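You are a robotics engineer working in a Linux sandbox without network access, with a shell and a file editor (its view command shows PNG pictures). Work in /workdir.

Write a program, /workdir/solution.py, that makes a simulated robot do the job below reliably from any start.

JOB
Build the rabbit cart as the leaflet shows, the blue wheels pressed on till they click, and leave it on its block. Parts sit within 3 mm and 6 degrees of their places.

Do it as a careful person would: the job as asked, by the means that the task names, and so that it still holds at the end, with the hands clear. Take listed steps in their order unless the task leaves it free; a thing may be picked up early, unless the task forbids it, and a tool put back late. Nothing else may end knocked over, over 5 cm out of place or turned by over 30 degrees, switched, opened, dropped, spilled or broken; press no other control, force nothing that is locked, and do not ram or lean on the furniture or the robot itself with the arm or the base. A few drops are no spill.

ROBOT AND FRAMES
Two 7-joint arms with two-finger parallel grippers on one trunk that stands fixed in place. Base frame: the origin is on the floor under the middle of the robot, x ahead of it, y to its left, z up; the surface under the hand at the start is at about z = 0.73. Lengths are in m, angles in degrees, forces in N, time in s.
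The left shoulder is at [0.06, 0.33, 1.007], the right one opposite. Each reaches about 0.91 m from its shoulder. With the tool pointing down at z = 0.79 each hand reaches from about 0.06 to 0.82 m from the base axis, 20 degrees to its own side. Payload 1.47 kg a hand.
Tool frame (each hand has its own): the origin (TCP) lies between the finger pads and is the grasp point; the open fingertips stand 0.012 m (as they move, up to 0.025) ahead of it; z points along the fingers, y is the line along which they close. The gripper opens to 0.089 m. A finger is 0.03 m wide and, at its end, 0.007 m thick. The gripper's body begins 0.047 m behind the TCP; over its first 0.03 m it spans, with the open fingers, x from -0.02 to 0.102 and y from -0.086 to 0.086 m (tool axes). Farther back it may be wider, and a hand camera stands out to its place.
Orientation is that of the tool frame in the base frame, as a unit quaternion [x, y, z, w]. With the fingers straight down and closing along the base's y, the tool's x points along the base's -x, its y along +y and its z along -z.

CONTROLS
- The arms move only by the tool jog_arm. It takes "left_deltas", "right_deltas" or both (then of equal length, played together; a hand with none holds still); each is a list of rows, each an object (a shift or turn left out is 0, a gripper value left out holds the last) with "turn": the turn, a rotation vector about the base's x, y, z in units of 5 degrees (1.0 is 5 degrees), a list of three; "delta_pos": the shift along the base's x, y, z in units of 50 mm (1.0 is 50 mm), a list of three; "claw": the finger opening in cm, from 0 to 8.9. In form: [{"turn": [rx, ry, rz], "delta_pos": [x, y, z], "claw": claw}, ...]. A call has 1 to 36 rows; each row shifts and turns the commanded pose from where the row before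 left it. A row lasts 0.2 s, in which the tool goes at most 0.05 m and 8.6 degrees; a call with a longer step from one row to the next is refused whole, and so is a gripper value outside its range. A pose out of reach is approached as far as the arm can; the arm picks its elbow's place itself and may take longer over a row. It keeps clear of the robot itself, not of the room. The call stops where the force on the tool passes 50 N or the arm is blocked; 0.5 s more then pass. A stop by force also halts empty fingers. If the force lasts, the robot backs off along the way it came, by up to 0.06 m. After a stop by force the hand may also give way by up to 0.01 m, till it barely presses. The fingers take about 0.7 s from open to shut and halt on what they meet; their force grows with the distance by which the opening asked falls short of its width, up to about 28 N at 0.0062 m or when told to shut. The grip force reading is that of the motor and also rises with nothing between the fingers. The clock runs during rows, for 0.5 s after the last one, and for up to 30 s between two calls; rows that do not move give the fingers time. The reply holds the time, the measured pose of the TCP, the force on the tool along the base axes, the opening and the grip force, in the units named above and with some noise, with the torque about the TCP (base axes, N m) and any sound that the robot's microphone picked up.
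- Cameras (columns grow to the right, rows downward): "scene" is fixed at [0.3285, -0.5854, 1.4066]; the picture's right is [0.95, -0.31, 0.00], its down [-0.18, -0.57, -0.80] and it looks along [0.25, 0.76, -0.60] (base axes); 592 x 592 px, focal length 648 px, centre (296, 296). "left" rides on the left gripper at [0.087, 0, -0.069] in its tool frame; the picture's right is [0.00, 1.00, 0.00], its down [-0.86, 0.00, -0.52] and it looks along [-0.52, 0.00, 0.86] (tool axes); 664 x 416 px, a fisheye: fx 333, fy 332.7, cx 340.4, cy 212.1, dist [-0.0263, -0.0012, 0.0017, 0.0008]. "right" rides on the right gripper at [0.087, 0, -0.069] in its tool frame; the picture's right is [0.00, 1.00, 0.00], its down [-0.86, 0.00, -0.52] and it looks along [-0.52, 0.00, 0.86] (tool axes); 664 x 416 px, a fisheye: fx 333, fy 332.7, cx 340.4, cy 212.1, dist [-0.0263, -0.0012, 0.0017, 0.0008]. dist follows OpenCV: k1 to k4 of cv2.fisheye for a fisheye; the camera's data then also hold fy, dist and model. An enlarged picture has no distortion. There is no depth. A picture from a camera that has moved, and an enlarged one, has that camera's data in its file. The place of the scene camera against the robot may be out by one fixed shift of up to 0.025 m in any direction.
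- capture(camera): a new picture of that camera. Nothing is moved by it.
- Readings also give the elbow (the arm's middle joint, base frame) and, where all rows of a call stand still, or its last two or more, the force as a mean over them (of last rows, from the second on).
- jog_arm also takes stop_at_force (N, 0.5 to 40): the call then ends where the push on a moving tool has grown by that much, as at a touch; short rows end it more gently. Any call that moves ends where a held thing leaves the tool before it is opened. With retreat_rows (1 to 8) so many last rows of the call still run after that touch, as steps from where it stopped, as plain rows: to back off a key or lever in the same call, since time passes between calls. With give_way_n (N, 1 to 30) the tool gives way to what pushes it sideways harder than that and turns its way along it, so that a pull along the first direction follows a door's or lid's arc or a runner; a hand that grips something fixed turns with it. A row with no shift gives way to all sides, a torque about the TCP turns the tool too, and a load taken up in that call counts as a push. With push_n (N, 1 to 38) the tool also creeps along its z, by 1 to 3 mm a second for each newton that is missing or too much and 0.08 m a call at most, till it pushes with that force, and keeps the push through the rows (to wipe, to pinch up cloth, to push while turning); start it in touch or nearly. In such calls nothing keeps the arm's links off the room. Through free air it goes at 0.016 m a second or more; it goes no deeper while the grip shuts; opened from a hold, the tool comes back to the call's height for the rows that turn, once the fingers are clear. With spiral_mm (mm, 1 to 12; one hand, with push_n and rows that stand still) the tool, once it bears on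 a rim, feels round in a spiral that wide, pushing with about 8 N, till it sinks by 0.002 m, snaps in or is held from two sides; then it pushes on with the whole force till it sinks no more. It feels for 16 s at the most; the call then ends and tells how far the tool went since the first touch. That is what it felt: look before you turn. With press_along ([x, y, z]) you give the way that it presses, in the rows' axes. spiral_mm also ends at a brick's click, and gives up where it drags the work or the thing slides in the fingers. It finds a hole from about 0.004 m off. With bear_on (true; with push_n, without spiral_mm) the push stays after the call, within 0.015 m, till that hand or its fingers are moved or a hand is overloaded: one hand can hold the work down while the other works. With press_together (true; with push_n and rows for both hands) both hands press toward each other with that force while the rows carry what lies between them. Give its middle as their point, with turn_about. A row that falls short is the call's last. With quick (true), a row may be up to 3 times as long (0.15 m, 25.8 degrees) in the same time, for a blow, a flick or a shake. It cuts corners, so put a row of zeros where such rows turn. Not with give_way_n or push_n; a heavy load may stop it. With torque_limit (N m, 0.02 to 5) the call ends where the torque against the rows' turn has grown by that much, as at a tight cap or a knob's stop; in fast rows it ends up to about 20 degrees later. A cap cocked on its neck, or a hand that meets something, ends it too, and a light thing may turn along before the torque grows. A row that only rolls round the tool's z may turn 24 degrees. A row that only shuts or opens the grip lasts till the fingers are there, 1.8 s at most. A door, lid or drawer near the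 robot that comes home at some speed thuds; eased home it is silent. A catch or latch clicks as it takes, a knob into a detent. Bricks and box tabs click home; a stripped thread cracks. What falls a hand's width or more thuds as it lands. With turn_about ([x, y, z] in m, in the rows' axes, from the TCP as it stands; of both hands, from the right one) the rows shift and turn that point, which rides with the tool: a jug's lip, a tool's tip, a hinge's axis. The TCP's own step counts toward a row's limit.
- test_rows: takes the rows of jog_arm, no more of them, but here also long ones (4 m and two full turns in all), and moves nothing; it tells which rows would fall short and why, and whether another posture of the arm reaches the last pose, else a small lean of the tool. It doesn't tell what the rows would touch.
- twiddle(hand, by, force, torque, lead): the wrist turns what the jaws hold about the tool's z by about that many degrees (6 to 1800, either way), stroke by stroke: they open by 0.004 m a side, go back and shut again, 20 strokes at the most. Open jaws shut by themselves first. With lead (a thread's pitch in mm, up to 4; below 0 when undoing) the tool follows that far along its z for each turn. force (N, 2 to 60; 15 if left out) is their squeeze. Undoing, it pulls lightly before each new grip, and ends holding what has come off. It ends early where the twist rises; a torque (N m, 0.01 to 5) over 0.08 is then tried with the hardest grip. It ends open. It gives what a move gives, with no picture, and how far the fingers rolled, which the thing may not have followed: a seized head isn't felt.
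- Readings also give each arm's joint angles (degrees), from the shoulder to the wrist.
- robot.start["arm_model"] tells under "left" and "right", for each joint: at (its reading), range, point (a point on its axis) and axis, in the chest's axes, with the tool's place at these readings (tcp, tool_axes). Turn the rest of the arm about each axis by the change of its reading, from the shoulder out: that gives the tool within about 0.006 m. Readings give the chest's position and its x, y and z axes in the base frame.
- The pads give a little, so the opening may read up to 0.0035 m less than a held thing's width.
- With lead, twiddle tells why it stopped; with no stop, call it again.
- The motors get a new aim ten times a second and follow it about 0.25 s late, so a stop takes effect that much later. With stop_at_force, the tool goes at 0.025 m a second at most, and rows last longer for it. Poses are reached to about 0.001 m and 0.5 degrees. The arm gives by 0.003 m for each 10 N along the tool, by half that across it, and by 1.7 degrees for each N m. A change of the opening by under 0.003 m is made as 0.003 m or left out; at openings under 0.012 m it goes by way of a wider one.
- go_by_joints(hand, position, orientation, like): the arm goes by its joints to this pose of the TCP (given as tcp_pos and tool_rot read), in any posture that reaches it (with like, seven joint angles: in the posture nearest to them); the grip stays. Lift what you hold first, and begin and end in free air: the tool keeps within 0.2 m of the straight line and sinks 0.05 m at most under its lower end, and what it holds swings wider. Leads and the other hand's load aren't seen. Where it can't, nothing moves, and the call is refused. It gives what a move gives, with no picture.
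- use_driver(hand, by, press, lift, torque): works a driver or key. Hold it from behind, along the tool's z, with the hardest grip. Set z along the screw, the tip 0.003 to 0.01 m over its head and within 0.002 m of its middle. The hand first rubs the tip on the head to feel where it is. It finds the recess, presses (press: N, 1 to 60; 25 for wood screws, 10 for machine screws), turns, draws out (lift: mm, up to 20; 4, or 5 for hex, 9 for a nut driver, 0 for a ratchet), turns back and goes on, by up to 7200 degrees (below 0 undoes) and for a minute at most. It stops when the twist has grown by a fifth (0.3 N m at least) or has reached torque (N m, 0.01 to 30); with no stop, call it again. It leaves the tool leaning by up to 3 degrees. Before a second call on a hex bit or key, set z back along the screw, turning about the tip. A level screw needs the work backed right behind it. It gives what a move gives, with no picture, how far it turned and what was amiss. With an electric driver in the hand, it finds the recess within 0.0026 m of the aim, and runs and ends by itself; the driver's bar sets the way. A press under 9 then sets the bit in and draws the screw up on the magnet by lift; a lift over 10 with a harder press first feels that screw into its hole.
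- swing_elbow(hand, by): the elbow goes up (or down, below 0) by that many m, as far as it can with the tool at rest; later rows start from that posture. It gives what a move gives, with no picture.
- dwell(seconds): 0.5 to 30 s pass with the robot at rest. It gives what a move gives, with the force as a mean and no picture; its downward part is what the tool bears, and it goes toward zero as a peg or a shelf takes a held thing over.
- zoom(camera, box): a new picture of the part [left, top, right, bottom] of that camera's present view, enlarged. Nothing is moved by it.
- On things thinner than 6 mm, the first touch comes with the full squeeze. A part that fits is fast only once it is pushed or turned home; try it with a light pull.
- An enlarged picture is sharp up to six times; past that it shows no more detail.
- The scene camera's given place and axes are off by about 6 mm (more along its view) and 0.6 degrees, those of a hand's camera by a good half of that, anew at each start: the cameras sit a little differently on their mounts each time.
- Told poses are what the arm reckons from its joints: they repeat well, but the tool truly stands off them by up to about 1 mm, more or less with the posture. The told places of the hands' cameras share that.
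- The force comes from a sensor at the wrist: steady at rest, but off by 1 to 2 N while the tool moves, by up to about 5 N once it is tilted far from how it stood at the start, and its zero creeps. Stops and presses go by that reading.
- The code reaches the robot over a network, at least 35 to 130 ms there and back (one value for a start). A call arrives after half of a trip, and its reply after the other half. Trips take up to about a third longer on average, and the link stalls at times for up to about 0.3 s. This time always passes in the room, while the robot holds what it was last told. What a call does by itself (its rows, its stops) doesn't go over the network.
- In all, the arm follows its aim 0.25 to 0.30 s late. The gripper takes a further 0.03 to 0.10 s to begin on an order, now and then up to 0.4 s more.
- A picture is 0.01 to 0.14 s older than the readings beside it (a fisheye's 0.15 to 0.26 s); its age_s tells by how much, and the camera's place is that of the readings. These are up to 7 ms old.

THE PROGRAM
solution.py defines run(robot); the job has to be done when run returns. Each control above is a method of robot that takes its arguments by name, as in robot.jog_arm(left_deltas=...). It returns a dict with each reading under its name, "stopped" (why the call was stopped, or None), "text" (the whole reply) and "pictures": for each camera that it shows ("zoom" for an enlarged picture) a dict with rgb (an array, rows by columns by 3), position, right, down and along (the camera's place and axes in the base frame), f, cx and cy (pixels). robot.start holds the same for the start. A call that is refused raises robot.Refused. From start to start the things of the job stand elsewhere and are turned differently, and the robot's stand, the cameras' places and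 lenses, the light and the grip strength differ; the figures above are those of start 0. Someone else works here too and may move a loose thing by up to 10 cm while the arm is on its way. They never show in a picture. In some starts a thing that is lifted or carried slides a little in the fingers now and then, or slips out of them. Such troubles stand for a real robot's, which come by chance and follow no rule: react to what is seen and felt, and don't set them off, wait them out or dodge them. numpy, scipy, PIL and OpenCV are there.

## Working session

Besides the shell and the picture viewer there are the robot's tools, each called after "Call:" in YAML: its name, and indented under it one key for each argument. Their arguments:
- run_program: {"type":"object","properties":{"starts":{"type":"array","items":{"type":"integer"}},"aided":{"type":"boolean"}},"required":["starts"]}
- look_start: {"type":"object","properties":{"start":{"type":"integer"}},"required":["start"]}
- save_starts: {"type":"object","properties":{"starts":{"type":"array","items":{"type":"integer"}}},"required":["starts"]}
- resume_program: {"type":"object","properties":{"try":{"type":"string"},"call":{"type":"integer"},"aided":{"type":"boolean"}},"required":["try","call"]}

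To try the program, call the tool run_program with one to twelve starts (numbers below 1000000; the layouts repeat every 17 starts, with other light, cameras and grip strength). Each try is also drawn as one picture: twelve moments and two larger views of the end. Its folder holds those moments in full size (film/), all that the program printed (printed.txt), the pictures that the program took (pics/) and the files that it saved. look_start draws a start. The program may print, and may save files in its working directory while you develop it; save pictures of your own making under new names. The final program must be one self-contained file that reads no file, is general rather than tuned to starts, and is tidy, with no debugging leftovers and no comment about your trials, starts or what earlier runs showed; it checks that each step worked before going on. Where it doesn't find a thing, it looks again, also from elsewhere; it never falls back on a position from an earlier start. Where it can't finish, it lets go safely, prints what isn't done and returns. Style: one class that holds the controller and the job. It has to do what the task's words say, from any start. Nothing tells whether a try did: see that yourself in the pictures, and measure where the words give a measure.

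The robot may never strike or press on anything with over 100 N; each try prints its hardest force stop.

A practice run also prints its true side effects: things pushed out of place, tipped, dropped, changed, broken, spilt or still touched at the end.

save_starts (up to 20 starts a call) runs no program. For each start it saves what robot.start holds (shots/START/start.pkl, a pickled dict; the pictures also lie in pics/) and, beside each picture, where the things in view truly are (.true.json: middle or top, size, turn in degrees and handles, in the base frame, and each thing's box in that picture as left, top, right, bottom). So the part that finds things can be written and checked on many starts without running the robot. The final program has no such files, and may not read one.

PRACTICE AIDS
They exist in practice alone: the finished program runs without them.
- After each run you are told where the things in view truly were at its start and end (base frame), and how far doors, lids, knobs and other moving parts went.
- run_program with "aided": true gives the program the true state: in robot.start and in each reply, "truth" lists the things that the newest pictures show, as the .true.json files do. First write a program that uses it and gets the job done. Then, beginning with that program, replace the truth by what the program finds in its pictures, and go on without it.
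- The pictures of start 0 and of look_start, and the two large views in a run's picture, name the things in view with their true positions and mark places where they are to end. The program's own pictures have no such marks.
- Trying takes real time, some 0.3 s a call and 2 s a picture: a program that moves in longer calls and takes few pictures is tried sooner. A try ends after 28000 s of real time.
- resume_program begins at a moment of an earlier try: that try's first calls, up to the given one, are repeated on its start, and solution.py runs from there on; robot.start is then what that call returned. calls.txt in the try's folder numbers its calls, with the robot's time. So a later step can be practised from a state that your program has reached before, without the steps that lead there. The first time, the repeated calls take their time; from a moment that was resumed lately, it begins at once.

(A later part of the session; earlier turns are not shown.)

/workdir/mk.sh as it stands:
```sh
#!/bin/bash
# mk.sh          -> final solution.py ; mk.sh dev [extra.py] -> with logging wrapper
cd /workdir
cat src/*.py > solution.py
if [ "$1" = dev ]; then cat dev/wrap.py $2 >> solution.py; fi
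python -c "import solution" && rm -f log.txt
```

```bash
cd /workdir; cat src/3_plans.py; cat dev/wrap.py dev/x2.py dev/drop.py dev/ev.sh
```

```text
# ---------------------------------------------------------------- grips, places and paths

ROUND = ("axle", "wheel", "carrot")
WAY_IN = {"axle": Z, "wheel": Z, "rabbit": -Z, "carrot": -Z}
TIP = {"axle": 94 * MM * Z, "wheel": 6 * MM * Z, "rabbit": 0 * Z, "carrot": 5 * MM * Z}

# Where on the pads a grip may lie: across and behind the fingertip (mm), dislike.
# The edge of a flat thing that lies on the mat is reached only by the very tips.
PADS = [(2, 10, 0), (6, 7, 0.5), (9.5, 4.5, 1), (1, 4, 1.2), (12, 3, 3), (1, 2.5, 3.5)]
TIPS = [(2, 10, 0), (9.5, 4.5, 0.5), (1, 1.2, 1), (8, 1.2, 1.2), (13.5, 2, 1.5), (14.5, 0.9, 2),
        (1, 0.2, 2.5), (8, 0.2, 2.7), (15.2, 0, 3.5)]

# The rabbit's edge has opposite points (x, z) on its ears, on its tab and across its body.
RABBIT_EDGES = [(-18.7, 85.6, 3.6, 81.8), (-11.1, 8, 11.1, 8), (-25.3, 23.6, 32.9, 32.1), (-25.1, 22.5, 24.9, 45.9),
                (-8.4, 0, 12.8, 56.4), (-11.1, 3.3, 31.8, 35), (15, 21.2, -28.2, 62.3), (32.5, 28.8, -29.7, 60.3),
                (-25.5, 46.5, 2.1, 91.5)]

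# How a thing can be gripped: the points that the two pads touch, how much wider they open (mm), pads, dislike.
WHEEL_GRIPS = [((0, -25.5, 0), (0, 25.5, 0), 13, PADS, 0), ((0, -25.5, 0), (0, 25.5, 0), 6, PADS, 4),
               ((17, 0, -6), (17, 0, 6), 9, PADS[:3], 6)]
GRIPS = {"axle": WHEEL_GRIPS + [((0, -4, 50), (0, 4, 50), 14, PADS[:4], 6)],
         "wheel": WHEEL_GRIPS,
         "carrot": [((0, -9, 44), (0, 9, 44), 14, PADS, 0), ((0, -6, 68), (0, 6, 68), 12, PADS, 3)],
         "rabbit": [((0, -2.5, 46), (0, 2.5, 46), 19, PADS, 0)]
         + [((x, 0, z), (u, 0, w), 9, TIPS, 6) for x, z, u, w in RABBIT_EDGES]}

# How a loose thing can rest on the mat.
RESTS = {"axle": [turn(X, 104.5)], "wheel": [turn(X, -90), turn(X, 180)], "carrot": [turn(X, 90)],
         "rabbit": [turn(X, 90), turn(X, -90)]}

# How each kind is fitted: by which hands, and with which heading and lean (of the left one) by choice.
# Gaps are mm before the place: a part begins to enter at `entry`, is looked at again at each of `stages`, and may
# fall short of one by `slack`. `play` is how well its tip must be lined up along x, y and z, and `sag` how far it
# can slide down in the fingers and still be held (all in mm).
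FITTING = {
    "axle": Record(hands=["left"], style=(-90, 40), entry=86.5, stages=(104, 92, 80, 22, 3), slack=3,
                   play=(0.7, 2, 0.7), sag=10),
    "wheel": Record(hands=["right"], style=(-90, 40), entry=10, stages=(28, 15, 1), slack=2.5,
                    play=(0.6, 2, 0.6), sag=5),
    "rabbit": Record(hands=HANDS, style=(0, 20), entry=20, stages=(52, 24, 0), slack=2,
                     play=(0.5, 0.3, 2), sag=38),
    "carrot": Record(hands=HANDS, style=(-60, 30), entry=24, stages=(40, 28, 2), slack=6,
                     play=(0.8, 0.8, 2), sag=10),
    "body": Record(),
}

# The leaflet's places in the body's frame, in the order of its steps.
PLACES = [Record(name=name, kind=kind, pose=frame(rotation, np.array(origin) * MM), **vars(FITTING[kind]))
          for name, kind, rotation, origin in [
              ("the rear axle", "axle", turn(X, 90), (45, 45, 31)),
              ("the front axle", "axle", turn(X, 90), (-45, 45, 31)),
              ("the rear blue wheel", "wheel", turn(X, -90), (45, -45, 30.4)),
              ("the front blue wheel", "wheel", turn(X, -90), (-45, -45, 30.4)),
              ("the cart in the middle of its block", "body", np.eye(3), (0, 0, 0)),
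              ("the rabbit", "rabbit", np.eye(3), (-30, 0, 50)),
              ("the first carrot", "carrot", np.eye(3), (38, 15, 46)),
              ("the second carrot", "carrot", np.eye(3), (38, -15, 46))]]
FRONT_WHEEL = PLACES[3]
WHEEL_TRACK = 90 * MM


@lru_cache(maxsize=None)
def grasps(kind):
    """Tool poses in a thing's frame; each comes with its fingertips' corners and a key for its direction."""
    found = []
    for number, (first, second, spare, pads, dislike) in enumerate(GRIPS[kind]):
        across, width = unit(np.subtract(second, first)), np.linalg.norm(np.subtract(second, first))
        ahead = unit(Z - across[2] * across) if across[2] < 0.99 else X
        tips = np.array([(x, y * width / 2, finger_reach(width) - 2) for x in (-15, 15) for y in (-1, 1)]) * MM
        sides = (1,) if kind in ROUND and not across[2] else (1, -1)
        for side, angle, (x, back, awkward), edge in product(sides, range(0, 360, 10), pads, (-1, 1)):
            rotation = np.column_stack([np.cross(side * across, ahead), side * across, ahead]) @ turn(Y, angle)
            origin = np.add(first, second) / 2 - rotation @ (edge * x, 0, finger_reach(width) - back)
            pose = frame(rotation, origin * MM)
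            found.append(Record(pose=pose, tips=mapped(pose, tips), width=width, opening=width + spare,
                                dislike=dislike + awkward, key=(number, side, angle)))
    return found


def rolls(kind, pose):
    """The poses that a thing's symmetry makes alike, one of them with a level y axis."""
    if kind not in ROUND:
        return pose[None]
    axis = pose[:3, 2]
    level = unit(np.cross(axis, Z if abs(axis[2]) < 0.9 else X))
    base = frame(np.column_stack([np.cross(level, axis), level, axis]), pose[:3, 3])
    return np.array([base @ frame(turn(Z, angle)) for angle in range(0, 360, 10)])


def before(pose, place, gap):
    """The pose that lies `gap` mm before another on the way into a place."""
    return shifted(pose, -gap * MM * pose[:3, :3] @ WAY_IN[place.kind])


def offset_from(part, pose):
    """A part against a pose: the gap along its way in, the miss of its tip across that, and the angle."""
    way, tip = pose[:3, :3] @ WAY_IN[part.kind], TIP[part.kind]
    miss = mapped(pose, tip) - mapped(part.pose, tip)
    angle = (angle_between(part.pose[:3, 2], pose[:3, 2]) if part.kind in ROUND
             else np.linalg.norm(turn_between(part.pose, pose)))
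    return Record(gap=miss @ way / MM, miss=np.linalg.norm(miss - (miss @ way) * way) / MM, angle=angle)


def resting(kind, rotation, spot):
    model = SHAPES[kind]
    return frame(rotation, np.r_[spot[:2] - (rotation @ model.centre)[:2], -(model.corners @ rotation[2]).min()])


def holder_of(part):
    """The stand under a part that is found upright."""
    along = part.pose[:3, 2] if part.kind in ("axle", "wheel") else -part.pose[:3, 1]
    rotation = np.eye(3) if part.kind == "carrot" else turn(Z, np.degrees(np.arctan2(along[0], -along[1])))
    upright = abs(part.pose[2, 2]) < 0.15 if part.kind in ("axle", "wheel") else part.pose[2, 2] > 0.95
    return [thing(part.kind + " holder", frame(rotation, part.pose[:3, 3] * (1, 1, 0)))] if upright else []


def skin_of(things):
    return np.vstack([mapped(item.pose, SHAPES[item.kind].skin) for item in things])


def hand_fits(pose, width, points, margin):
    """Whether the hand keeps clear of points and ground: the fingers by `margin`, the rest by 3 mm more."""
    pieces = hand_pieces(round(width))
    for group, room in ((pieces[:4], margin), (pieces[4:], margin + 3 * MM)):
        corners = mapped(pose, np.vstack([part.corners for part in group]))
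        if (corners[:, 2] - ground(corners)).min() < room or touches(group, pose, points, room):
            return False
    return True


def wrist_of(tools):
    return tools[..., :3, 3] - 0.247 * tools[..., :3, 2]


def within_reach(shoulder, tools):
    """Whether the stretched arm is long enough for these tool poses."""
    arm, pointing = wrist_of(tools) - shoulder, tools[..., :3, 2]
    return np.hypot((arm * pointing).sum(-1), np.linalg.norm(np.cross(arm, pointing), axis=-1) - 0.076) < 0.64


def way_out(part, others, tool, width):
    """The shift after which a held part can best go straight up; it may lie under something."""
    points = np.vstack([skin_of([part])[::3], mapped(tool, shape(hand_pieces(round(width))[:6], 7).skin)])
    points = points[depth_in(others, points) < -0.5 * MM]

    def snag(shift):
        steps = np.vstack([np.linspace(0, 1, 15)[:, None] * shift, shift + np.linspace(0, 0.08, 20)[:, None] * Z])
        return np.maximum(depth_in(others, (points + steps[:, None]).reshape(-1, 3)) - 0.5 * MM, 0).sum()

    shifts = [np.zeros(3)]
    if snag(shifts[0]) > 2 * MM:
        shifts += [turn(Z, heading) @ turn(Y, lean) @ Z * length * MM
                   for heading, lean, length in product(range(0, 360, 30), (45, 70, 87), (12, 25, 45, 70))]
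    return min(shifts, key=lambda shift: snag(shift) + 0.05 * np.linalg.norm(shift))


def heading_of(pose, bearing):
    """A tool's lean from straight down as a rotation vector, and its heading within half a turn of `bearing`."""
    lean = Rotation.from_matrix(swing(-Z, pose[:3, 2]))
    x = lean.inv().apply(pose[:3, 0])
    return lean.as_rotvec(), (np.degrees(np.arctan2(x[1], x[0])) - bearing + 180) % 360 - 180 + bearing


def between(start, end, bearing, step, degrees):
    """Evenly spaced tool poses after `start` up to `end`; the wrist turns the way that avoids its stop."""
    (lean, heading), (last_lean, last_heading) = heading_of(start, bearing), heading_of(end, bearing)
    if np.linalg.norm(turn_between(start, end)) < 10:
        last_heading = heading + (last_heading - heading + 180) % 360 - 180
    sweep = abs(last_heading - heading) + np.degrees(np.linalg.norm(last_lean - lean))
    way = end[:3, 3] - start[:3, 3]
    count = int(max(np.linalg.norm(way) / step, sweep / degrees)) + 1
    return [frame(Rotation.from_rotvec(lean + share * (last_lean - lean)).as_matrix()
                  @ tool_axes(heading + share * (last_heading - heading), 0), start[:3, 3] + share * way)
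            for share in np.arange(1, count + 1) / count]


# ================= development wrapper (not part of the final program)
import pickle, time, traceback, copy
np.set_printoptions(precision=1, suppress=True, linewidth=220)
LOG = open('log.txt', 'w'); DEPTH = [0]; B = [None]; VIEWS = []
def L(*a): print('%6.1f' % B[0].state['clock'] + ' ' * DEPTH[0], *a, file=LOG, flush=True)
def short(a):
    if isinstance(a, Record): return getattr(a, 'name', None) or getattr(a, 'kind', None) or ('plan %s %s cost %.1f' % (a.part.kind, a.grasp.key, a.cost) + ' pad %s tool %s %s -> %s' % (inverse(a.grasp.pose)[:3, 3] * 1000, a.tool[:3, 3] * 1000, hl(a.tool), hl(a.last)) if hasattr(a, 'grasp') else 'rec')
    if isinstance(a, np.ndarray) and a.shape == (4, 4): return '%s%s' % (a[:3, 3] * 1000, hl(a))
    if isinstance(a, np.ndarray): return str(a * 1000) if a.ndim == 1 else 'M'
    if isinstance(a, list) and a and isinstance(a[0], Record): return '%dviews' % len(a)
    if isinstance(a, float): return '%.3g' % a
    if isinstance(a, dict): return 'dict'
    return str(a)
def hl(p):
    l, h = heading_of(p, 0); return '(h%.0f l%.0f,%.0f)' % (h, *np.degrees(l[:2]))
def trace(name, after=None, enter=True):
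    f = getattr(CartBuilder, name)
    def g(self, *a, **k):
        if enter: L(name, *map(short, a))
        DEPTH[0] += 1; t0 = time.process_time()
        try: r = f(self, *a, **k)
        except RuntimeError as e: L('!!', name, e); raise
        finally: DEPTH[0] -= 1
        if after: L('=' + name, *after(self, r, *a), '%.1fs' % (time.process_time() - t0))
        return r
    setattr(CartBuilder, name, g)
def ps(p): return '%s %s z%s x%s' % (p.kind, p.pose[:3, 3] * 1000, np.degrees(p.pose[:3, 2]), np.degrees(p.pose[:3, 0]) if p.kind not in ROUND else '')
def err(s, h, g): return 'e', (s.tool(h) - g)[:3, 3] * 1000, turn_between(g, s.tool(h)), 'F', s.force(h), 'STOP' if s.state['stopped'] else ''
for n in 'set_up feel_for_slot fit_part mount_wheel choose pick lift insert let_go set_down put_aside touch_cap park make_safe'.split(): trace(n)
trace('travel', lambda s, r, h, g: (h, short(g), *err(s, h, g)), False)
trace('feel', lambda s, r, h, g, *a: (r, *err(s, h, g)), False)
trace('settle', lambda s, r, h, g, *a: err(s, h, g), False)
trace('claw', lambda s, r, h, w: (h, w, s.width(h)), False)
for n in ('direct_plan', 'detour_plan'): trace(n, lambda s, r, *a: (r and r.hand, short(r), 'goal', r and ps(thing(r.part.kind, r.goal))), False)
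_wo = way_out
def way_out(*a):
    r = _wo(*a)
    if r.any(): L('WAYOUT', r * 1000)
    return r
trace('find_board', lambda s, r, h: (h, r, inverse(s.to_board[h])[:3, 3] * 1000, turn_between(s.to_board[h], np.eye(4))[2].round(2)), False)
trace('calibrate', lambda s, r, h: (h, inverse(s.to_board[h])[:3, 3] * 1000, turn_between(s.to_board[h], np.eye(4))[2].round(2), 'mount', (s.mount[h] @ s.lens[h].camera - s.lens[h].camera)[:3, 3] * 1000), False)
trace('survey', lambda s, r: ['\n        ' + ps(p) for p in s.parts], False)
trace('line_up', lambda s, r, pl, *a: (a[1], {k: round(float(v), 2) for k, v in vars(offset_from(s.held.part, s.target(pl))).items()}), False)
trace('watch_entry', lambda s, r, pl, h: ({k: round(float(v), 2) for k, v in vars(offset_from(s.held.part, s.target(pl))).items()}, 'grip', s.held.grip[:3, 3] * 1000, np.degrees(s.held.grip[:3, 2]), ps(s.body)), False)
trace('press', lambda s, r, *a: (r,))
_fit = fit_thing; INS = [0]
def fit_thing(item, views, others, reach, *a):
    r = _fit(item, views, others, reach, *a)
    if not INS[0]: L('fit', getattr(item, 'kind', 'fingers'), 'agree %.2f/%d' % r[1:], 'd', (r[0] - item.pose)[:3, 3] * 1000, turn_between(item.pose, r[0]))
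    return r
_search = search
def search(kind, views, known, near=None):
    INS[0] = 1; t0 = time.process_time(); r = _search(kind, views, known, near); INS[0] = 0
    L('search', kind, 'near' if near is not None else '', None if r is None else ps(thing(kind, r)), '%.1fs' % (time.process_time() - t0)); return r
_look = CartBuilder.look
def look(self, hand, *a):
    t = self.to_board[hand]; v = _look(self, hand, *a)
    L('look#%d' % len(VIEWS), hand, 'f%d' % v.f, 'located' if v.located else 'UNLOCATED', (self.to_board[hand] - t)[:3, 3] * 1000)
    VIEWS.append(dict(jpg=cv2.imencode('.png', v.raw)[1], f=v.f, middle=v.middle, camera=v.camera, cast=v.cast, hands=[(self.width(h), self.tool(h)) for h in HANDS], things=[(t.kind, t.pose) for t in self.things()], hand=hand))
    return v
CartBuilder.look = look
_mv = make_view
def make_view(picture, *a):
    v = _mv(picture, *a); v.raw = picture['rgb']; return v
_call = CartBuilder.call; NCALL = [0]
LIMIT = [2400]; T0 = time.time()
def call(self, control, **k):
    if time.time() - T0 > LIMIT[0]: raise TimeoutError('dev limit')
    r = _call(self, control, **k)
    if r.get('heard'): L('HEARD', r['heard'])
    if r['stopped']: L('stopped:', r['stopped'][:90])
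    if 'left_deltas' in k and 'right_deltas' in k: L('both', *[x for h in HANDS for x in (self.tool(h)[:3, 3] * 1000, self.force(h))])
    return r
CartBuilder.call = call
_reaches = CartBuilder.reaches
def reaches(self, hand, pose):
    if time.time() - T0 > LIMIT[0]: raise TimeoutError('dev limit')
    f = self.robot.test_rows; got = []
    self.robot = Record(test_rows=lambda **k: (got.append(f(**k)), got[-1])[1], real=self.robot)
    try: r = _reaches(self, hand, pose)
    finally: self.robot = self.robot.real
    if not r: L('unreachable', short(pose))
    return r
CartBuilder.reaches = reaches
_init = CartBuilder.__init__
def init(self, robot): _init(self, robot); B[0] = self
CartBuilder.__init__ = init
STATES = []
def snap(name):
    f = getattr(CartBuilder, name)
    def g(self, *a):
        d = {k: v for k, v in vars(self).items() if k not in ('robot', 'state', 'fixtures', 'parts', 'body', 'held')}
        d.update(fixtures=[(t.kind, t.pose) for t in self.fixtures], parts=[(t.kind, t.pose) for t in self.parts], state={k: v for k, v in self.state.items() if k not in ('pictures', 'truth')})
        STATES.append((name, self.state['clock'], copy.deepcopy(d))); pickle.dump(STATES, open('states.pkl', 'wb'))
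        return f(self, *a)
    setattr(CartBuilder, name, g)
for n in ('survey', 'fit_part', 'mount_wheel'): snap(n)
def restore(run_name, clock):
    d = min(pickle.load(open('/workdir/runs/%s/states.pkl' % run_name, 'rb')), key=lambda s: abs(s[1] - clock))[2]
    def init(self, robot):
        vars(self).update(d); self.robot = robot; self.held = None; B[0] = self; self.state.update(robot.start)
        self.fixtures = [thing(*t) for t in d['fixtures']]; self.parts = [thing(*t) for t in d['parts']]; self.body = (self.of_kind('body') + [None])[0]
    CartBuilder.__init__ = init; CartBuilder.set_up = lambda self: None
ATTEMPTS = 6
_run = run
def run(robot):
    try: _run(robot)
    except Exception: traceback.print_exc(file=LOG); print(traceback.format_exc()[-600:])
    finally: pickle.dump(VIEWS, open('views.pkl', 'wb')); LOG.close(); print('clock', B[0].state['clock'], 'cpu %.0f' % time.process_time(), 'wall %.0f' % (time.time() - T0), 'looks', len(VIEWS), 'MB', __import__('resource').getrusage(0).ru_maxrss // 1024)
restore('034_start35', 393.3)
# ---- simulated drops
DROPS = {}; ARM = [None]; SEEN = Counter(); KINDS = [('axle', 'wheel', 'rabbit', 'carrot')]
_insert = CartBuilder.insert
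def insert(self, place, hands):
    if not DROPS:
        rng = np.random.default_rng(int(self.robot.start.get('pictures', {}).get('left', {'rgb': np.zeros(1)})['rgb'].sum()))
        for k in KINDS[0]: DROPS[k] = (0 if k == 'rabbit' else int(rng.integers(2)), rng.random())
        L('DROPS', DROPS)
    nth, share = DROPS.get(place.kind, (-1, 0))
    ARM[0] = [share, 0] if SEEN[place.kind] == nth else None
    SEEN[place.kind] += 1
    try: return _insert(self, place, hands)
    finally: ARM[0] = None
CartBuilder.insert = insert
_rows = CartBuilder.rows
def rows(self, hand, waypoints, step, degrees):
    r = _rows(self, hand, waypoints, step, degrees)
    if ARM[0] and self.held and self.held.hand == hand and step < .1:
        share, n = ARM[0]; ARM[0][1] += 1
        if n == (0 if share < .15 else 1):
            k = len(r) - 1 if n == 0 else int((share - .15) / .85 * len(r))
            r += [{}, {}, {}]; r[k] = dict(r[k], claw=(self.held.width + 7) / 10); r[k + 3] = dict(r[k + 3], claw=0)
            L('DROP', self.held.part.kind, k, len(r)); ARM[0] = None
    return r
CartBuilder.rows = rows
FAILS = Counter()
def guard(name):
    f = getattr(CartBuilder, name)
    def g(self, place):
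        FAILS[place.name] += 1
        return f(self, place)
    setattr(CartBuilder, name, g)
guard('fit_part'); guard('mount_wheel')
_undone = CartBuilder.undone
def undone(self):
    u = _undone(self); skip = [p for p in u if FAILS[p.name] >= 4 or p.kind not in KINDS[0] + ('body',)]
    return [p for p in u if not any(p is q for q in skip) and not (p.kind in ('wheel', 'body') and any(q.kind in ('axle', 'wheel') for q in skip))]
CartBuilder.undone = undone
ATTEMPTS = 14; LIMIT[0] = 4500
#!/bin/bash
# events of a run
grep -E "search|^ *[0-9.]+ {1,2}!!|HEARD|[0-9] fit_part|[0-9] mount_wheel|WAYOUT|detour_plan|direct_plan|DROP |feel_for_slot|set_down" /workdir/runs/$1/log.txt | tail -n +${2:-9} | sed -E 's/ +/ /g; s/\[ /[/g; s/plan (axle|wheel|rabbit|carrot) plan/plan/; s/ [0-9.]+s$//' | cut -c1-210 | awk '{k=$0; sub(/^ *[0-9.]+ /,"",k)} k!=p{print} {p=k}'
```

```bash
cd /workdir; ./mk.sh dev dev/x2.py; ls runs | tail -20; df -h /workdir | tail -1; cat src/1_geometry.py
```

```text
029_start16
030_start16
031_start16
032_start16
033_start11
033_start13
033_start16
033_start19
033_start3
033_start7
034_start35
034_start36
034_start37
034_start40
034_start44
034_start45
034_start46
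034_start50
035_start35
036_start35
/dev/vda        252G  6.5G   75G   8% /
"""Builds the rabbit cart: two axles, two blue wheels, the rabbit and two carrots.

All poses are 4 x 4 matrices in the board's frame (origin in the middle of the mat, z up).
Things are modelled as coloured convex pieces. A hand's camera is located by the mat's grid, and
a thing by fitting its outline to the colour edges in the pictures.
"""
from collections import Counter
from contextlib import suppress
from functools import lru_cache
from itertools import product, takewhile
from types import SimpleNamespace as Record

import cv2
import numpy as np
from scipy.linalg import block_diag
from scipy.ndimage import gaussian_filter, map_coordinates
from scipy.spatial import ConvexHull, cKDTree
from scipy.spatial.transform import Rotation

MM = 0.001
X, Y, Z = np.eye(3)
HANDS = ("left", "right")


# ---------------------------------------------------------------- poses

def turn(axis, degrees):
    return Rotation.from_rotvec(np.radians(degrees) * np.asarray(axis, float)).as_matrix()


def frame(rotation=np.eye(3), origin=(0, 0, 0)):
    pose = np.eye(4)
    pose[:3, :3], pose[:3, 3] = rotation, origin
    return pose


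def shifted(pose, by):
    return frame(pose[:3, :3], pose[:3, 3] + by)


def turned(pose, rotation, about):
    return frame(rotation @ pose[:3, :3], about + rotation @ (pose[:3, 3] - about))


def inverse(pose):
    return frame(pose[:3, :3].T, -pose[:3, :3].T @ pose[:3, 3])


def mapped(pose, points):
    return np.asarray(points) @ pose[:3, :3].T + pose[:3, 3]


def unit(vectors):
    return vectors / (np.linalg.norm(vectors, axis=-1, keepdims=True) + 1e-12)


def turn_between(start, end):
    """The rotation vector, in degrees, that takes one pose's axes to the other's."""
    return np.degrees(Rotation.from_matrix(end[:3, :3] @ start[:3, :3].T).as_rotvec())


def angle_between(a, b):
    return np.degrees(np.arctan2(np.linalg.norm(np.cross(a, b)), np.dot(a, b)))


def swing(a, b):
    """The smallest rotation that takes direction a to direction b."""
    return turn(unit(np.cross(a, b)), angle_between(a, b))


def tool_axes(heading, lean):
    """Fingers down with the camera toward `heading`, then leaning so that the camera comes on top."""
    return turn(Z, heading) @ turn(X, 180) @ turn(Y, lean)


# ---------------------------------------------------------------- shapes (sizes in mm)

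def piece(colour, corners):
    corners = np.array(corners, float) * MM
    hull = ConvexHull(corners)
    centre = (corners.min(0) + corners.max(0)) / 2
    return Record(colour=colour, corners=corners[hull.vertices], centre=centre,
                  radius=np.linalg.norm(corners - centre, axis=1).max(),
                  planes=np.unique(hull.equations.round(7), axis=0),
                  triangles=corners[hull.simplices], normals=hull.equations[:, :3])


def box(colour, xs, ys, zs):
    return piece(colour, [(x, y, z) for x in xs for y in ys for z in zs])


def oval(u, v, long, short=None, lean=0):
    t = np.linspace(0, 2 * np.pi, 32, endpoint=False)
    rim = np.c_[long * np.cos(t), (short or long) * np.sin(t)]
    return rim @ turn(Z, lean)[:2, :2].T + (u, v)


def lathe(colour, profile, x=0, y=0):
    """A round piece along z, from (z, radius) pairs."""
    return piece(colour, [(u, v, z) for z, radius in profile for u, v in oval(x, y, radius)])


def plate(colour, outline, ys):
    """An (x, z) outline drawn out along y."""
    return piece(colour, [(x, y, z) for x, z in outline for y in ys])


def depth_inside(part, points):
    """How far each point lies inside a piece; below 0 outside it."""
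    return -(points @ part.planes[:, :3].T + part.planes[:, 3]).max(-1)


def shape(pieces, spacing=2.5):
    """A thing's pieces, with points spread evenly over its outer skin."""
    random = np.random.default_rng(0)
    points, normals, colours = [], [], []
    for part in pieces:
        a, b, c = part.triangles.transpose(1, 0, 2)
        ends = np.cumsum(np.linalg.norm(np.cross(b - a, c - a), axis=1) / 2 / (spacing * MM) ** 2)
        index = np.searchsorted(ends, np.arange(0.5, ends[-1]))
        skin = np.einsum("nk,nkd->nd", random.dirichlet([1, 1, 1], len(index)), part.triangles[index])
        bare = np.ones(len(index), bool)
        for other in pieces:
            bare &= depth_inside(other, skin + 0.06 * MM * part.normals[index]) < 0
        points.append(skin[bare])
        normals.append(part.normals[index][bare])
        colours += [part.colour] * bare.sum()
    hull = piece("grey", np.vstack([part.corners for part in pieces]) / MM)
    return Record(pieces=pieces, skin=np.vstack(points), normals=np.vstack(normals),
                  colours=np.array(colours), hull=hull, corners=hull.corners, centre=hull.centre)


def wheel_pieces(colour):
    """A wheel about z, its cap toward -z."""
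    return [lathe(colour, [(-6, 25.3), (-5.3, 26), (5.3, 26), (6, 25.3)]),
            lathe("grey", [(-6.1, 7), (-5, 7)])]


def rabbit_pieces():
    """The rabbit in the x-z plane, its nose toward -x and the foot of its tab at the origin."""
    outlines = [[(-8.4, 0), (8.4, 0), (11.1, 3.3), (11.1, 22), (-11.1, 22), (-11.1, 3.3)],
                np.vstack([oval(-21.1, 24.2, 4.3), oval(12, 24.2, 4.3)]),
                np.maximum(oval(4.3, 38.4, 22.3, 19.5), (-50, 20)), oval(26.8, 31.2, 6.2),
                oval(-16.6, 56.2, 14.7, 11.3, 10), oval(-14, 77, 15.9, 5, 93.5), oval(-4.4, 75.5, 17.3, 5.7, 68)]
    layers = [("grey", (-2.5, -2.4)), ("card", (-2.4, 2.4)), ("grey", (2.4, 2.5))]
    return ([plate(colour, outline, ys) for outline in outlines for colour, ys in layers]
            + [plate("red", oval(-4.1, 77.4, 10.4, 2.2, 68), (side * 2.4, side * 2.6)) for side in (-1, 1)])


def body_pieces():
    """The body above the middle of its block, its slot toward -x; z counts from the mat."""
    wall = [(side * x, z) for side in (-1, 1) for x, z in [(62.2, 19.8), (72, 45.3), (72, 77)]]
    pieces = [plate("card", [(x, min(max(z, 34), 69.9)) for x, z in wall], (-33, 33)),
              box("green", (-67, 67), (-32.4, 32.4), (69, 70.05)),
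              box("dark", (-41.1, -18.9), (-2.6, 2.6), (69, 70.1))]
    for side in (-1, 1):
        pieces += [plate("card", wall, (side * 32.4, side * 37.35)),
                   box("card", (side * 67, side * 72), (-33, 33), (60, 77)),
                   box("yellow", (-66, 66), (side * 37, side * 37.55), (65.1, 70.7)),
                   lathe("dark", [(69, 8.25), (70.1, 8.25)], 38, side * 15)]
        pieces += [plate("dark", oval(x, 31, 4.2), (side * 37, side * 37.4)) for x in (-45, 45)]
    return pieces


def finger_reach(width):
    """How far the fingertips stand ahead of the TCP at an opening, both in mm."""
    return np.sqrt(55 ** 2 - (width / 2 - 9) ** 2) - 30.3


def finger_pieces(width):
    """The fingers as they look at an opening: pads, plates and backings, in the tool's frame."""
    def rounded(half_width, front, radius, length):
        corner = [(half_width - radius, 0), (half_width - 0.3 * radius, 0.3 * radius),
                  (half_width, radius), (half_width, length)]
        return [(side * x, front - back) for side in (-1, 1) for x, back in corner]

    tip = finger_reach(width)
    layers = [(rounded(14.2, tip - 1, 3, 37), 0, 1.8), (rounded(16.6, tip, 4, 41), 1.8, 6.9),
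              (rounded(9, tip - 12.1, 0, 33), 6, 13.7)]
    return [plate("dark", outline, (side * (width / 2 + inner), side * (width / 2 + outer)))
            for side in (-1, 1) for outline, inner, outer in layers]


@lru_cache(maxsize=None)
def hand_pieces(width):
    """The room that the gripper takes up, in the tool's frame: four pieces of fingers, then the rest."""
    tip, half = finger_reach(width), width / 2
    finger = [(15.2, tip + 0.4), (16.6, tip - 4), (16.6, tip - 41)]
    links = [(half + 2, tip - 38), (half + 16, tip - 38), (half + 50, tip - 62), (half + 46, tip - 82), (10, -70)]
    return ([plate("grey", [(end * x, z) for end in (-1, 1) for x, z in finger], (side * half, side * (half + 7)))
             for side in (-1, 1)]
            + [box("grey", (-9, 9), (side * half, side * (half + 13.7)), (tip - 12, tip - 45)) for side in (-1, 1)]
            + [piece("grey", [(x, side * y, z) for x in (-14, 14) for y, z in links]) for side in (-1, 1)]
            + [plate("grey", [(-19, -46), (27, -46), (-38, -150), (38, -150)], (-53, 53)),
               box("grey", (-57, -25), (-22, 22), (-118, -81)),
               plate("grey", [(70, -76), (97, -59), (113, -86), (86, -102)], (-15, 15)),
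               plate("grey", [(30, -130), (30, -116), (88, -98), (80, -86)], (-7, 7)),
               lathe("grey", [(-150, 53), (-180, 53), (-240, 115), (-290, 115)])])


WHEEL_HOLDER = shape([box("grey", (-21, 21), (-12, 12), (0, 8))])
SHAPES = {
    "board": shape([box("mat", (-160, 160), (-280, 280), (-0.5, 0)),
                    box("card", (-160, 160), (-280, 280), (-20, -0.5))], 50),
    "leaflet": shape([plate("print", [(180, -20), (185, -20), (370, 260), (375, 260)], (-320, 320))], 12),
    "body": shape(body_pieces()),
    "axle": shape(wheel_pieces("red") + [lathe("bright", [(5, 3.95), (91.6, 3.95), (94.2, 2.3)])]),
    "wheel": shape(wheel_pieces("blue") + [lathe("dark", [(5, 4.1), (6.05, 4.1)])]),
    "rabbit": shape(rabbit_pieces()),
    "carrot": shape([lathe("orange", [(0, 1), (8, 7.5), (46.4, 9.15), (52.2, 6.9)]),
                     lathe("green", [(52.2, 2.5), (70.2, 6.5), (74.1, 4)])]),
    "body holder": shape([box("card", (-28, 28), (-32, 32), (20, 34)), box("card", (-28, 28), (-37, 37), (0, 20))]),
    "axle holder": shape(WHEEL_HOLDER.pieces + [box("grey", (-10, 10), (-70, -63), (0, 29))]),
    "wheel holder": WHEEL_HOLDER,
    "rabbit holder": shape([box("grey", (-11, 11), (-9, 9), (0, 14))]),
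    "carrot holder": shape([box("grey", (-14.5, 14.5), (-14.5, 14.5), (0, 20))]),
}
MARKS = {"body": "green", "axle": "red", "wheel": "blue", "carrot": "orange", "rabbit": "grey"}


def thing(kind, pose):
    return Record(kind=kind, pieces=SHAPES[kind].pieces, pose=pose)


def middle(item):
    return mapped(item.pose, SHAPES[item.kind].centre)


def ground(points):
    """The height of the mat, or of the table beside it, under points."""
    return np.where((abs(points[..., :2]) < (0.163, 0.283)).all(-1), 0, -0.02)


def depth_in(things, points):
    """How far each point lies inside any of the things; below 0 outside them all."""
    depth = np.full(len(points), -1.0)
    for item in things:
        local, hull = mapped(inverse(item.pose), points), SHAPES[item.kind].hull
        near = np.flatnonzero(((local > hull.corners.min(0) - MM) & (local < hull.corners.max(0) + MM)).all(1))
        depth[near] = np.max([depth[near]] + [depth_inside(part, local[near]) for part in item.pieces], axis=0)
    return depth


def touches(pieces, pose, points, margin):
    """Whether any of the points comes within `margin` of the pieces at a pose."""
    def close(corners, points):
        return points[((points > corners.min(0) - margin) & (points < corners.max(0) + margin)).all(1)]

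    local = mapped(inverse(pose), close(mapped(pose, np.vstack([part.corners for part in pieces])), points))
    return any((depth_inside(part, close(part.corners, local)) > -margin).any() for part in pieces)
```

```bash
cd /workdir; cat src/2_vision.py
```

```text
# ---------------------------------------------------------------- pictures

TINTS = {"mat": (-0.33, -0.13), "green": (-0.45, -0.62), "red": (1.1, 0.0), "orange": (0.62, -0.9),
         "blue": (-0.55, 0.52), "card": (0.18, -0.42), "yellow": (0.2, -1.35), "grey": (0.0, -0.05)}
COLOURS = [*TINTS, "dark", "bright"]


def make_view(picture, camera, cast):
    """A picture with a likeness map for each colour; the mat's own tint tells the colour cast."""
    rgb = cv2.GaussianBlur(picture["rgb"].astype(np.float32), (0, 0), 0.8)
    light = np.log(rgb + 8)
    tint = np.dstack([light[..., 0] - light[..., 1], light[..., 2] - light[..., 1]])
    sparse = tint[::4, ::4].reshape(-1, 2) - TINTS["mat"]
    for radius in (0.16, 0.12, 0.08):
        near = np.linalg.norm(sparse - cast, axis=1) < radius
        if near.mean() > 0.02:
            cast = np.median(sparse[near], axis=0)
    tint = (tint - np.float32(cast)) * np.clip((rgb.max(2, keepdims=True) - 12) / 24, 0, 1)
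    nearness = {name: (0.004 + ((tint - np.float32(value)) ** 2).sum(2)) ** -3 for name, value in TINTS.items()}
    total = sum(nearness.values())
    likeness = {name: value / total for name, value in nearness.items()}
    likeness["dark"], likeness["bright"] = 4 - light.max(2), light.max(2) - 4.5
    return Record(rgb=rgb, likeness=likeness, cast=cast, camera=camera, f=picture["f"], hands=[],
                  middle=np.array([picture["cx"], picture["cy"]]) - 0.5, size=np.array(rgb.shape[1::-1]))


def camera_of(picture):
    u, _, v = np.linalg.svd(np.column_stack([picture["right"], picture["down"], picture["along"]]))
    return frame(u @ v, picture["position"])


def project(view, points):
    """Pixels and depths of points."""
    local = mapped(inverse(view.camera), points)
    depth = np.maximum(local[..., 2], 1e-4)
    return view.middle + view.f * local[..., :2] / depth[..., None], depth


def rays(view, pixels):
    flat = (np.asarray(pixels) - view.middle) / view.f
    return unit(np.concatenate([flat, np.ones_like(flat[..., :1])], -1)) @ view.camera[:3, :3].T


def in_picture(view, pixels, margin=0):
    return ((pixels >= margin) & (pixels <= view.size - 1 - margin)).all(-1)


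def sample(image, pixels):
    return map_coordinates(image, [pixels[..., 1], pixels[..., 0]], order=1, mode="nearest")


def first_hits(view, pixels, things):
    """Distance, colour and index of the thing that each pixel shows first."""
    directions = rays(view, pixels)
    distance = np.full(len(pixels), np.inf)
    colour, owner = np.full(len(pixels), "grey", "U6"), np.full(len(pixels), -1)
    for number, item in enumerate(things):
        eye = mapped(inverse(item.pose), view.camera[:3, 3])
        local = directions @ item.pose[:3, :3]
        for part in item.pieces:
            to_centre = part.centre - eye
            near = np.flatnonzero(to_centre @ to_centre - (local @ to_centre) ** 2 < part.radius ** 2)
            slope = local[near] @ part.planes[:, :3].T + 1e-12
            crossing = -(part.planes[:, :3] @ eye + part.planes[:, 3]) / slope
            enter = np.where(slope < 0, crossing, -np.inf).max(1)
            leave = np.where(slope > 0, crossing, np.inf).min(1)
            hit = (enter > 0.02) & (enter < leave) & (enter < distance[near])
            distance[near[hit]], colour[near[hit]], owner[near[hit]] = enter[hit], part.colour, number
    return distance, colour, owner


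def outline(view, item, others):
    """Points of a thing's outline that show as colour edges, with the colours on both sides."""
    eye = view.camera[:3, 3]
    points, tangents, inner = [np.zeros((0, 3))], [np.zeros((0, 3))], []
    for part in item.pieces:
        corners = mapped(item.pose, part.corners)
        local = (corners - eye) @ swing(Z, mapped(item.pose, part.centre) - eye)
        if local[:, 2].min() < 0.01:
            continue
        rim = corners[cv2.convexHull(np.float32(local[:, :2] / local[:, 2:]), returnPoints=False)[:, 0]]
        sides = np.roll(rim, -1, axis=0) - rim
        lengths = np.linalg.norm(np.cross(sides, unit(rim + sides / 2 - eye)), axis=1)
        ends = np.cumsum(lengths)
        spacing = max(3 * local[:, 2].mean() / view.f, MM)
        along = np.arange(spacing / 2, ends[-1], spacing)
        k = np.searchsorted(ends, along)
        points.append(rim[k] + sides[k] * (1 - (ends[k] - along) / lengths[k])[:, None])
        tangents.append(unit(sides[k]))
        inner += [part.colour] * len(k)
    points, inner = np.vstack(points), np.array(inner, "U6")
    pixels, _ = project(view, points)
    outward = unit(project(view, points + 0.1 * MM * np.vstack(tangents))[0] - pixels)[:, ::-1] * (1, -1)
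    keep = in_picture(view, pixels, 6)
    points, outward, inner, pixels = points[keep], outward[keep], inner[keep], pixels[keep]
    things = [item] + others + view.hands
    _, shown, owner = first_hits(view, pixels - 2.5 * outward, things)
    beyond, outer, _ = first_hits(view, pixels + 2.5 * outward, things)
    _, _, rim_owner = first_hits(view, pixels - 0.2 * outward, things)
    distance = np.linalg.norm(points - eye, axis=1)
    keep = (shown == inner) & (owner == 0) & (rim_owner == 0) & (outer != inner) & (beyond > distance - 4 * MM)
    return points[keep], outward[keep], inner[keep], outer[keep]


def peak(values, index):
    """Where between its neighbours each row's greatest value lies."""
    row = np.arange(len(values))
    before, top, after = (values[row, np.clip(index + k, 0, values.shape[1] - 1)] for k in (-1, 0, 1))
    return index + np.clip(0.5 * (after - before) / np.maximum(2 * top - before - after, 1e-9), -0.5, 0.5)


def sightings(view, points, pixels, across):
    """For points seen on lines through `pixels`: the planes through the camera that they lie in."""
    normals = unit(np.cross(rays(view, pixels), rays(view, pixels + across[:, ::-1] * (1, -1))))
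    pixel = project(view, points)[1] / view.f
    return np.c_[points, normals, normals @ view.camera[:3, 3], 0.4 * pixel + 0.03 * MM]


def edge_sightings(view, item, others, reach):
    """Looks up to `reach` across a thing's outline for its edges; also counts the places tried."""
    points, outward, inner, outer = outline(view, item, others)
    if not len(points):
        return np.zeros((0, 8)), 0
    pixels, depth = project(view, points)
    span = np.clip(reach * view.f / depth, 2.5, 70)[:, None]
    steps = np.arange(-int(span.max()) - 4, int(span.max()) + 5)
    line = pixels[:, None] + steps[:, None] * outward[:, None]
    contrast = np.zeros(line.shape[:2])
    for name, likeness in view.likeness.items():
        for side, sign in ((inner == name, 0.5), (outer == name, -0.5)):
            contrast[side] += sign * sample(likeness, line[side])
    score = sum(np.roll(contrast, k, 1) - np.roll(contrast, -k, 1) for k in (1, 2, 3)) / 3
    score *= (abs(steps) <= span) * (1 - 0.3 * abs(steps) / span)
    best = score.argmax(1)
    fine = np.arange(-3, 3.1, 0.5)
    line = pixels[:, None] + (steps[best, None] + fine)[..., None] * outward[:, None]
    colours = np.stack([sample(view.rgb[..., k], line) for k in range(3)], -1)
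    change = np.einsum("nsk,nk->ns", colours[:, 2:] - colours[:, :-2], unit(colours[:, -1] - colours[:, 0]))
    offset = steps[best] - 2.5 + 0.5 * peak(change, change[:, 1:-1].argmax(1) + 1)
    found = score.max(1) > 0.28
    return sightings(view, points, pixels + offset[:, None] * outward, outward)[found], len(points)


def board_sightings(view, reach):
    return edge_sightings(view, thing("board", np.eye(4)), [], reach)


def grid_sightings(view, reach):
    """Looks up to `reach` across the mat's grid lines for their bright ridges."""
    xs, ys = np.arange(-150, 151, 20), np.arange(-270, 271, 20)
    along_y = [(x, y + k, 0) for x in xs for y in ys[:-1] for k in (5, 10, 15)]
    along_x = [(x + k, y, 0) for x in xs[:-1] for y in ys for k in (5, 10, 15)]
    points = np.array(along_y + along_x) * MM
    directions = np.repeat([Y, X], [len(along_y), len(along_x)], axis=0)
    pixels, depth = project(view, points)
    tangent = unit(project(view, points + 0.1 * MM * directions)[0] - pixels)
    across = tangent[:, ::-1] * (1, -1)
    scale = abs(((project(view, points + MM * np.cross(directions, Z))[0] - pixels) * across).sum(1))
    mat = cv2.erode(cv2.blur(view.likeness["mat"], (7, 7)), np.ones((9, 9), np.uint8))
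    keep = in_picture(view, pixels, 8) & (sample(mat, pixels) > 0.6) & (scale > 0.6)
    if keep.sum() < 30:
        return np.zeros((0, 8)), 0
    points, pixels, tangent, across, scale = (a[keep] for a in (points, pixels, tangent, across, scale))
    grey, blur = np.log(view.rgb.mean(2) + 8), max(0.6, 0.25 * np.median(scale))
    ridges = gaussian_filter(grey, blur) - gaussian_filter(grey, 2 + 2 * blur)
    span = np.maximum(reach / MM * scale, 2)[:, None]
    steps = np.arange(-span.max() - 1, span.max() + 1, 0.5)
    line = pixels[:, None] + steps[:, None] * across[:, None]
    ridge = sum(sample(ridges, line + k * tangent[:, None]) for k in (-3, -1.5, 0, 1.5, 3)) / 5
    best = (ridge * (abs(steps) <= span)).argmax(1)
    offset = steps[0] + 0.5 * peak(ridge, best)
    found = ridge[np.arange(len(best)), best] > 0.008
    return sightings(view, points, pixels + offset[:, None] * across, across)[found], len(points)


def fit_pose(find, pose, centre, reaches, shift, tilt, axes=np.eye(3)):
    """Moves a pose till the points that find(pose, reach) gives lie in their planes.

    The pose is expected within `shift` (m) at `centre` and `tilt` (degrees) of where it starts, along `axes`.
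    Gives the pose, the share of the places tried that agree with it, and their number.
    """
    stiffness = block_diag(*(axes / np.square(spread) @ axes.T for spread in (shift, np.radians(tilt))))
    moved = np.zeros(6)
    for reach in reaches:
        seen, tried = find(pose, reach)
        if len(seen) < 8:
            return pose, 0.0, tried
        points, normals, offsets, noise = seen[:, :3], seen[:, 3:6], seen[:, 6], seen[:, 7]
        error = (points * normals).sum(1) - offsets
        slopes = np.c_[normals, np.cross(points - centre, normals)]
        step = np.zeros(6)
        for tolerance in reach * 0.6 ** np.arange(1, 7):
            weights = 0.1 / noise ** 2 / (1 + ((error + slopes @ step) / np.maximum(tolerance, noise)) ** 2)
            step = -np.linalg.solve((slopes.T * weights) @ slopes + stiffness,
                                    slopes.T @ (weights * error) + stiffness @ moved)
        pose = shifted(turned(pose, Rotation.from_rotvec(step[3:]).as_matrix(), centre), step[:3])
        centre, moved = centre + step[:3], moved + step
    agree = abs(error + slopes @ step) < 2 * noise + 0.15 * MM
    return pose, agree.sum() / tried, tried


def fit_thing(item, views, others, reach, *expected):
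    """Fits a thing's outline to the pictures; gives its pose, how well it agrees and on how many points."""
    def find(pose, within):
        seen = [edge_sightings(view, Record(pieces=item.pieces, pose=pose), others, within) for view in views]
        return np.vstack([rows for rows, _ in seen]), sum(tried for _, tried in seen)

    centre = mapped(item.pose, np.mean([part.centre for part in item.pieces], axis=0))
    reaches = [reach * 0.5 ** k for k in range(5) if reach * 0.5 ** k > MM] + [MM, 0.7 * MM]
    return fit_pose(find, item.pose, centre, reaches, *expected)


def convincing(kind):
    """The share of a thing's outline that agrees in a true fit, at the least; the rabbit's rim is corrugated."""
    return 0.48 if kind == "rabbit" else 0.55


def fit_camera(view, find, reaches, shift, tilt):
    """Moves a view's camera till the board is seen where it is; tells whether that worked."""
    camera = view.camera

    def in_old_frame(pose, reach):
        view.camera = inverse(pose) @ camera
        seen, tried = find(view, reach)
        normals = seen[:, 3:6] @ pose[:3, :3].T
        return np.c_[mapped(pose, seen[:, :3]), normals, normals @ camera[:3, 3], seen[:, 7]], tried

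    pose, agreement, _ = fit_pose(in_old_frame, np.eye(4), camera[:3, 3], reaches, shift, tilt)
    view.camera = inverse(pose) @ camera if agreement > 0.5 else camera
    return agreement > 0.5


def evidence(view, known):
    """For each colour a map from -1 to 1 of where it shows; 0 where known things explain the picture."""
    grid = np.stack(np.meshgrid(*(np.arange(1.5, side, 4) for side in view.size)), -1)
    expected = first_hits(view, grid.reshape(-1, 2), known + view.hands)[1].reshape(grid.shape[:2])
    explained = np.zeros(view.rgb.shape[:2], bool)
    for name in set(expected.ravel()) - {"mat"}:
        near = cv2.resize(cv2.dilate(np.uint8(expected == name), None), tuple(map(int, view.size))) > 0
        explained |= near & (view.likeness[name] > 0.25) if name in COLOURS else near
    return np.array([~explained * (2 * np.clip(view.likeness[name], 0, 1) - 1) for name in COLOURS], np.float16)


def cover(kind, rotations, centres, views, maps, count):
    """For each of many poses: how much of the thing's skin shows in its own colours."""
    if len(centres) * count > 100000:
        halves = zip(np.array_split(rotations, 2), np.array_split(centres, 2))
        return np.concatenate([cover(kind, *half, views, maps, count) for half in halves])
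    model = SHAPES[kind]
    chosen = np.linspace(0, len(model.skin) - 1, count).astype(int)
    channels = np.array([COLOURS.index(name) for name in model.colours[chosen]])
    points = (model.skin[chosen] - model.centre) @ rotations.transpose(0, 2, 1) + centres[:, None]
    normals = model.normals[chosen] @ rotations.transpose(0, 2, 1)
    total = np.zeros(len(centres))
    for view, found in zip(views, maps):
        pixels = project(view, points)[0]
        facing = np.maximum((normals * unit(view.camera[:3, 3] - points)).sum(-1), 0) * in_picture(view, pixels)
        column, row = np.clip(pixels + 0.5, 0, view.size - 1).astype(int).transpose(2, 0, 1)
        total += (facing * found[channels, row, column]).mean(1)
    return total


def guesses(kind, views, maps, random):
    """Turns and centres to start a search from, on the rays of unexplained pixels in the thing's colour."""
    channel, points = COLOURS.index(MARKS[kind]), [np.zeros((0, 3))]
    for view, found in zip(views, maps):
        spots = np.argwhere(cv2.erode(np.uint8(found[channel] > 0.3), None))[:, ::-1]
        if len(spots):
            directions, eye = rays(view, random.choice(spots, 8000)), view.camera[:3, 3]
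            heights = 0.11 * random.random(len(directions)) ** 2
            points.append(eye + directions * ((heights - eye[2]) / directions[:, 2])[:, None])
    points = np.vstack(points)
    points = points[(abs(points[:, :2]) < (0.22, 0.45)).all(1)]
    votes = random.random(len(points)) / 2
    for view, found in zip(views, maps):
        pixels = project(view, points)[0]
        votes += sample(np.float32(found[channel]), pixels) * in_picture(view, pixels)
    points = np.repeat(points[np.argsort(-votes)[:600]], 6, axis=0)
    rotations = Rotation.from_quat(random.normal(size=(len(points) + 1, 4))).as_matrix()[1:]
    model = SHAPES[kind]
    marks = random.choice(model.skin[model.colours == MARKS[kind]], len(points)) - model.centre
    return rotations, points - np.einsum("nij,nj->ni", rotations, marks)


def search(kind, views, known, near=None):
    """The pose in which a thing best explains the pictures, anywhere or close to `near`; else None."""
    random, model = np.random.default_rng(0), SHAPES[kind]
    maps = [evidence(view, known) for view in views]

    def scatter(rotations, centres, copies, shift, tilt):
        count = len(centres) * copies
        spread = random.random((count, 1)) * (np.arange(count) % copies > 0)[:, None]
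        turns = Rotation.from_rotvec(spread * random.normal(0, np.radians(tilt), (count, 3))).as_matrix()
        rotations = turns @ np.repeat(rotations, copies, axis=0)
        centres = np.repeat(centres, copies, axis=0) + spread * random.normal(0, shift, (count, 3))
        foot = (rotations[:, 2] @ (model.corners - model.centre).T).min(1)
        centres[:, 2] = np.maximum(centres[:, 2], ground(centres) - foot)
        return rotations, centres, cover(kind, rotations, centres, views, maps, 250)

    def fitted(rotation, centre):
        start = thing(kind, frame(rotation, centre - rotation @ model.centre))
        pose, agreement, tried = fit_thing(start, views, known, 6 * MM, 8 * MM, 15)
        area = cover(kind, pose[None, :3, :3], mapped(pose, [model.centre]), views, maps, 2000)[0]
        credible = agreement > convincing(kind) - 0.04 and tried > 40 and area > 0.03
        return Record(pose=pose, worth=agreement * area * credible)

    if near is None:
        rotations, centres = guesses(kind, views, maps, random)
        if not len(centres):
            return None
        rotations, centres, scores = scatter(rotations, centres, 1, 0, 0)
    else:
        rotations, centres, scores = scatter(near[None, :3, :3], mapped(near, [model.centre]), 2000, 15 * MM, 20)
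    for keep, shift, tilt in [(60, 12, 40), (50, 10, 30), (40, 8, 25), (30, 6, 20), (20, 5, 15),
                              (16, 4, 10), (12, 3, 8), (10, 2, 6), (10, 2, 4)]:
        best = np.argsort(-scores)[:keep]
        copies = 900 // keep
        rotations, centres, scores = scatter(rotations[best], centres[best], copies, shift * MM, tilt)
        best = scores.reshape(keep, copies).argmax(1) + copies * np.arange(keep)
        rotations, centres, scores = rotations[best], centres[best], scores[best]
    halves = [turn(axis, 180) for axis in (X, Y, Z)]
    rotations = np.array([rotation @ half for rotation in rotations for half in [np.eye(3), *halves]])
    centres = np.repeat(centres, len(halves) + 1, axis=0)
    order = np.argsort(-cover(kind, rotations, centres, views, maps, 2000))
    best = max((fitted(rotations[k], centres[k]) for k in order[:5]), key=lambda fit: fit.worth)
    flipped = [fitted(best.pose[:3, :3] @ half, mapped(best.pose, model.centre)) for half in halves]
    best = max([best, *flipped], key=lambda fit: fit.worth)
    return best.pose if best.worth else None
```

Call:
resume_program:
  try: "034_start35"
  call: 260

```text
start 35: the program ran to its end; ended at 700 s after 241 calls; force stops 0; side effects: none; picture: runs/037_start35/film.png
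truly, at the start (base frame, m): red wheel axle middle [0.51, 0.105, 0.775], turned 90.0 degrees; wooden carrot middle [0.6, -0.34, 0.787], turned -90.0 degrees; red wheel axle middle [0.51, -0.04, 0.775], turned 90.0 degrees; wooden carrot middle [0.675, -0.34, 0.787], turned -90.0 degrees; rabbit driver middle [0.511, -0.295, 0.796], turned -90.0 degrees; blue wheel middle [0.51, -0.161, 0.775], turned -64.0 degrees; blue wheel middle [0.51, -0.226, 0.775], turned -64.0 degrees; cart body middle [0.66, -0.1, 0.798], turned -90.0 degrees; cart board middle [0.615, -0.1, 0.757], turned -90.0 degrees
truly, at the end (base frame, m): red wheel axle middle [0.615, -0.099, 0.78], turned -180.0 degrees; wooden carrot middle [0.699, -0.115, 0.833], turned -90.0 degrees; red wheel axle middle [0.707, -0.099, 0.78], turned -180.0 degrees; wooden carrot middle [0.699, -0.085, 0.833], turned -100.0 degrees; rabbit driver middle [0.632, -0.1, 0.846], turned -90.0 degrees; blue wheel middle [0.707, -0.145, 0.78], turned -180.0 degrees; blue wheel middle [0.616, -0.145, 0.78], turned -180.0 degrees; cart body middle [0.661, -0.1, 0.798], turned -90.0 degrees; cart board middle [0.615, -0.1, 0.757], turned -90.0 degrees
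The rabbit cart is built.
clock 700.4 cpu 56 wall 510 looks 55 MB 272
```

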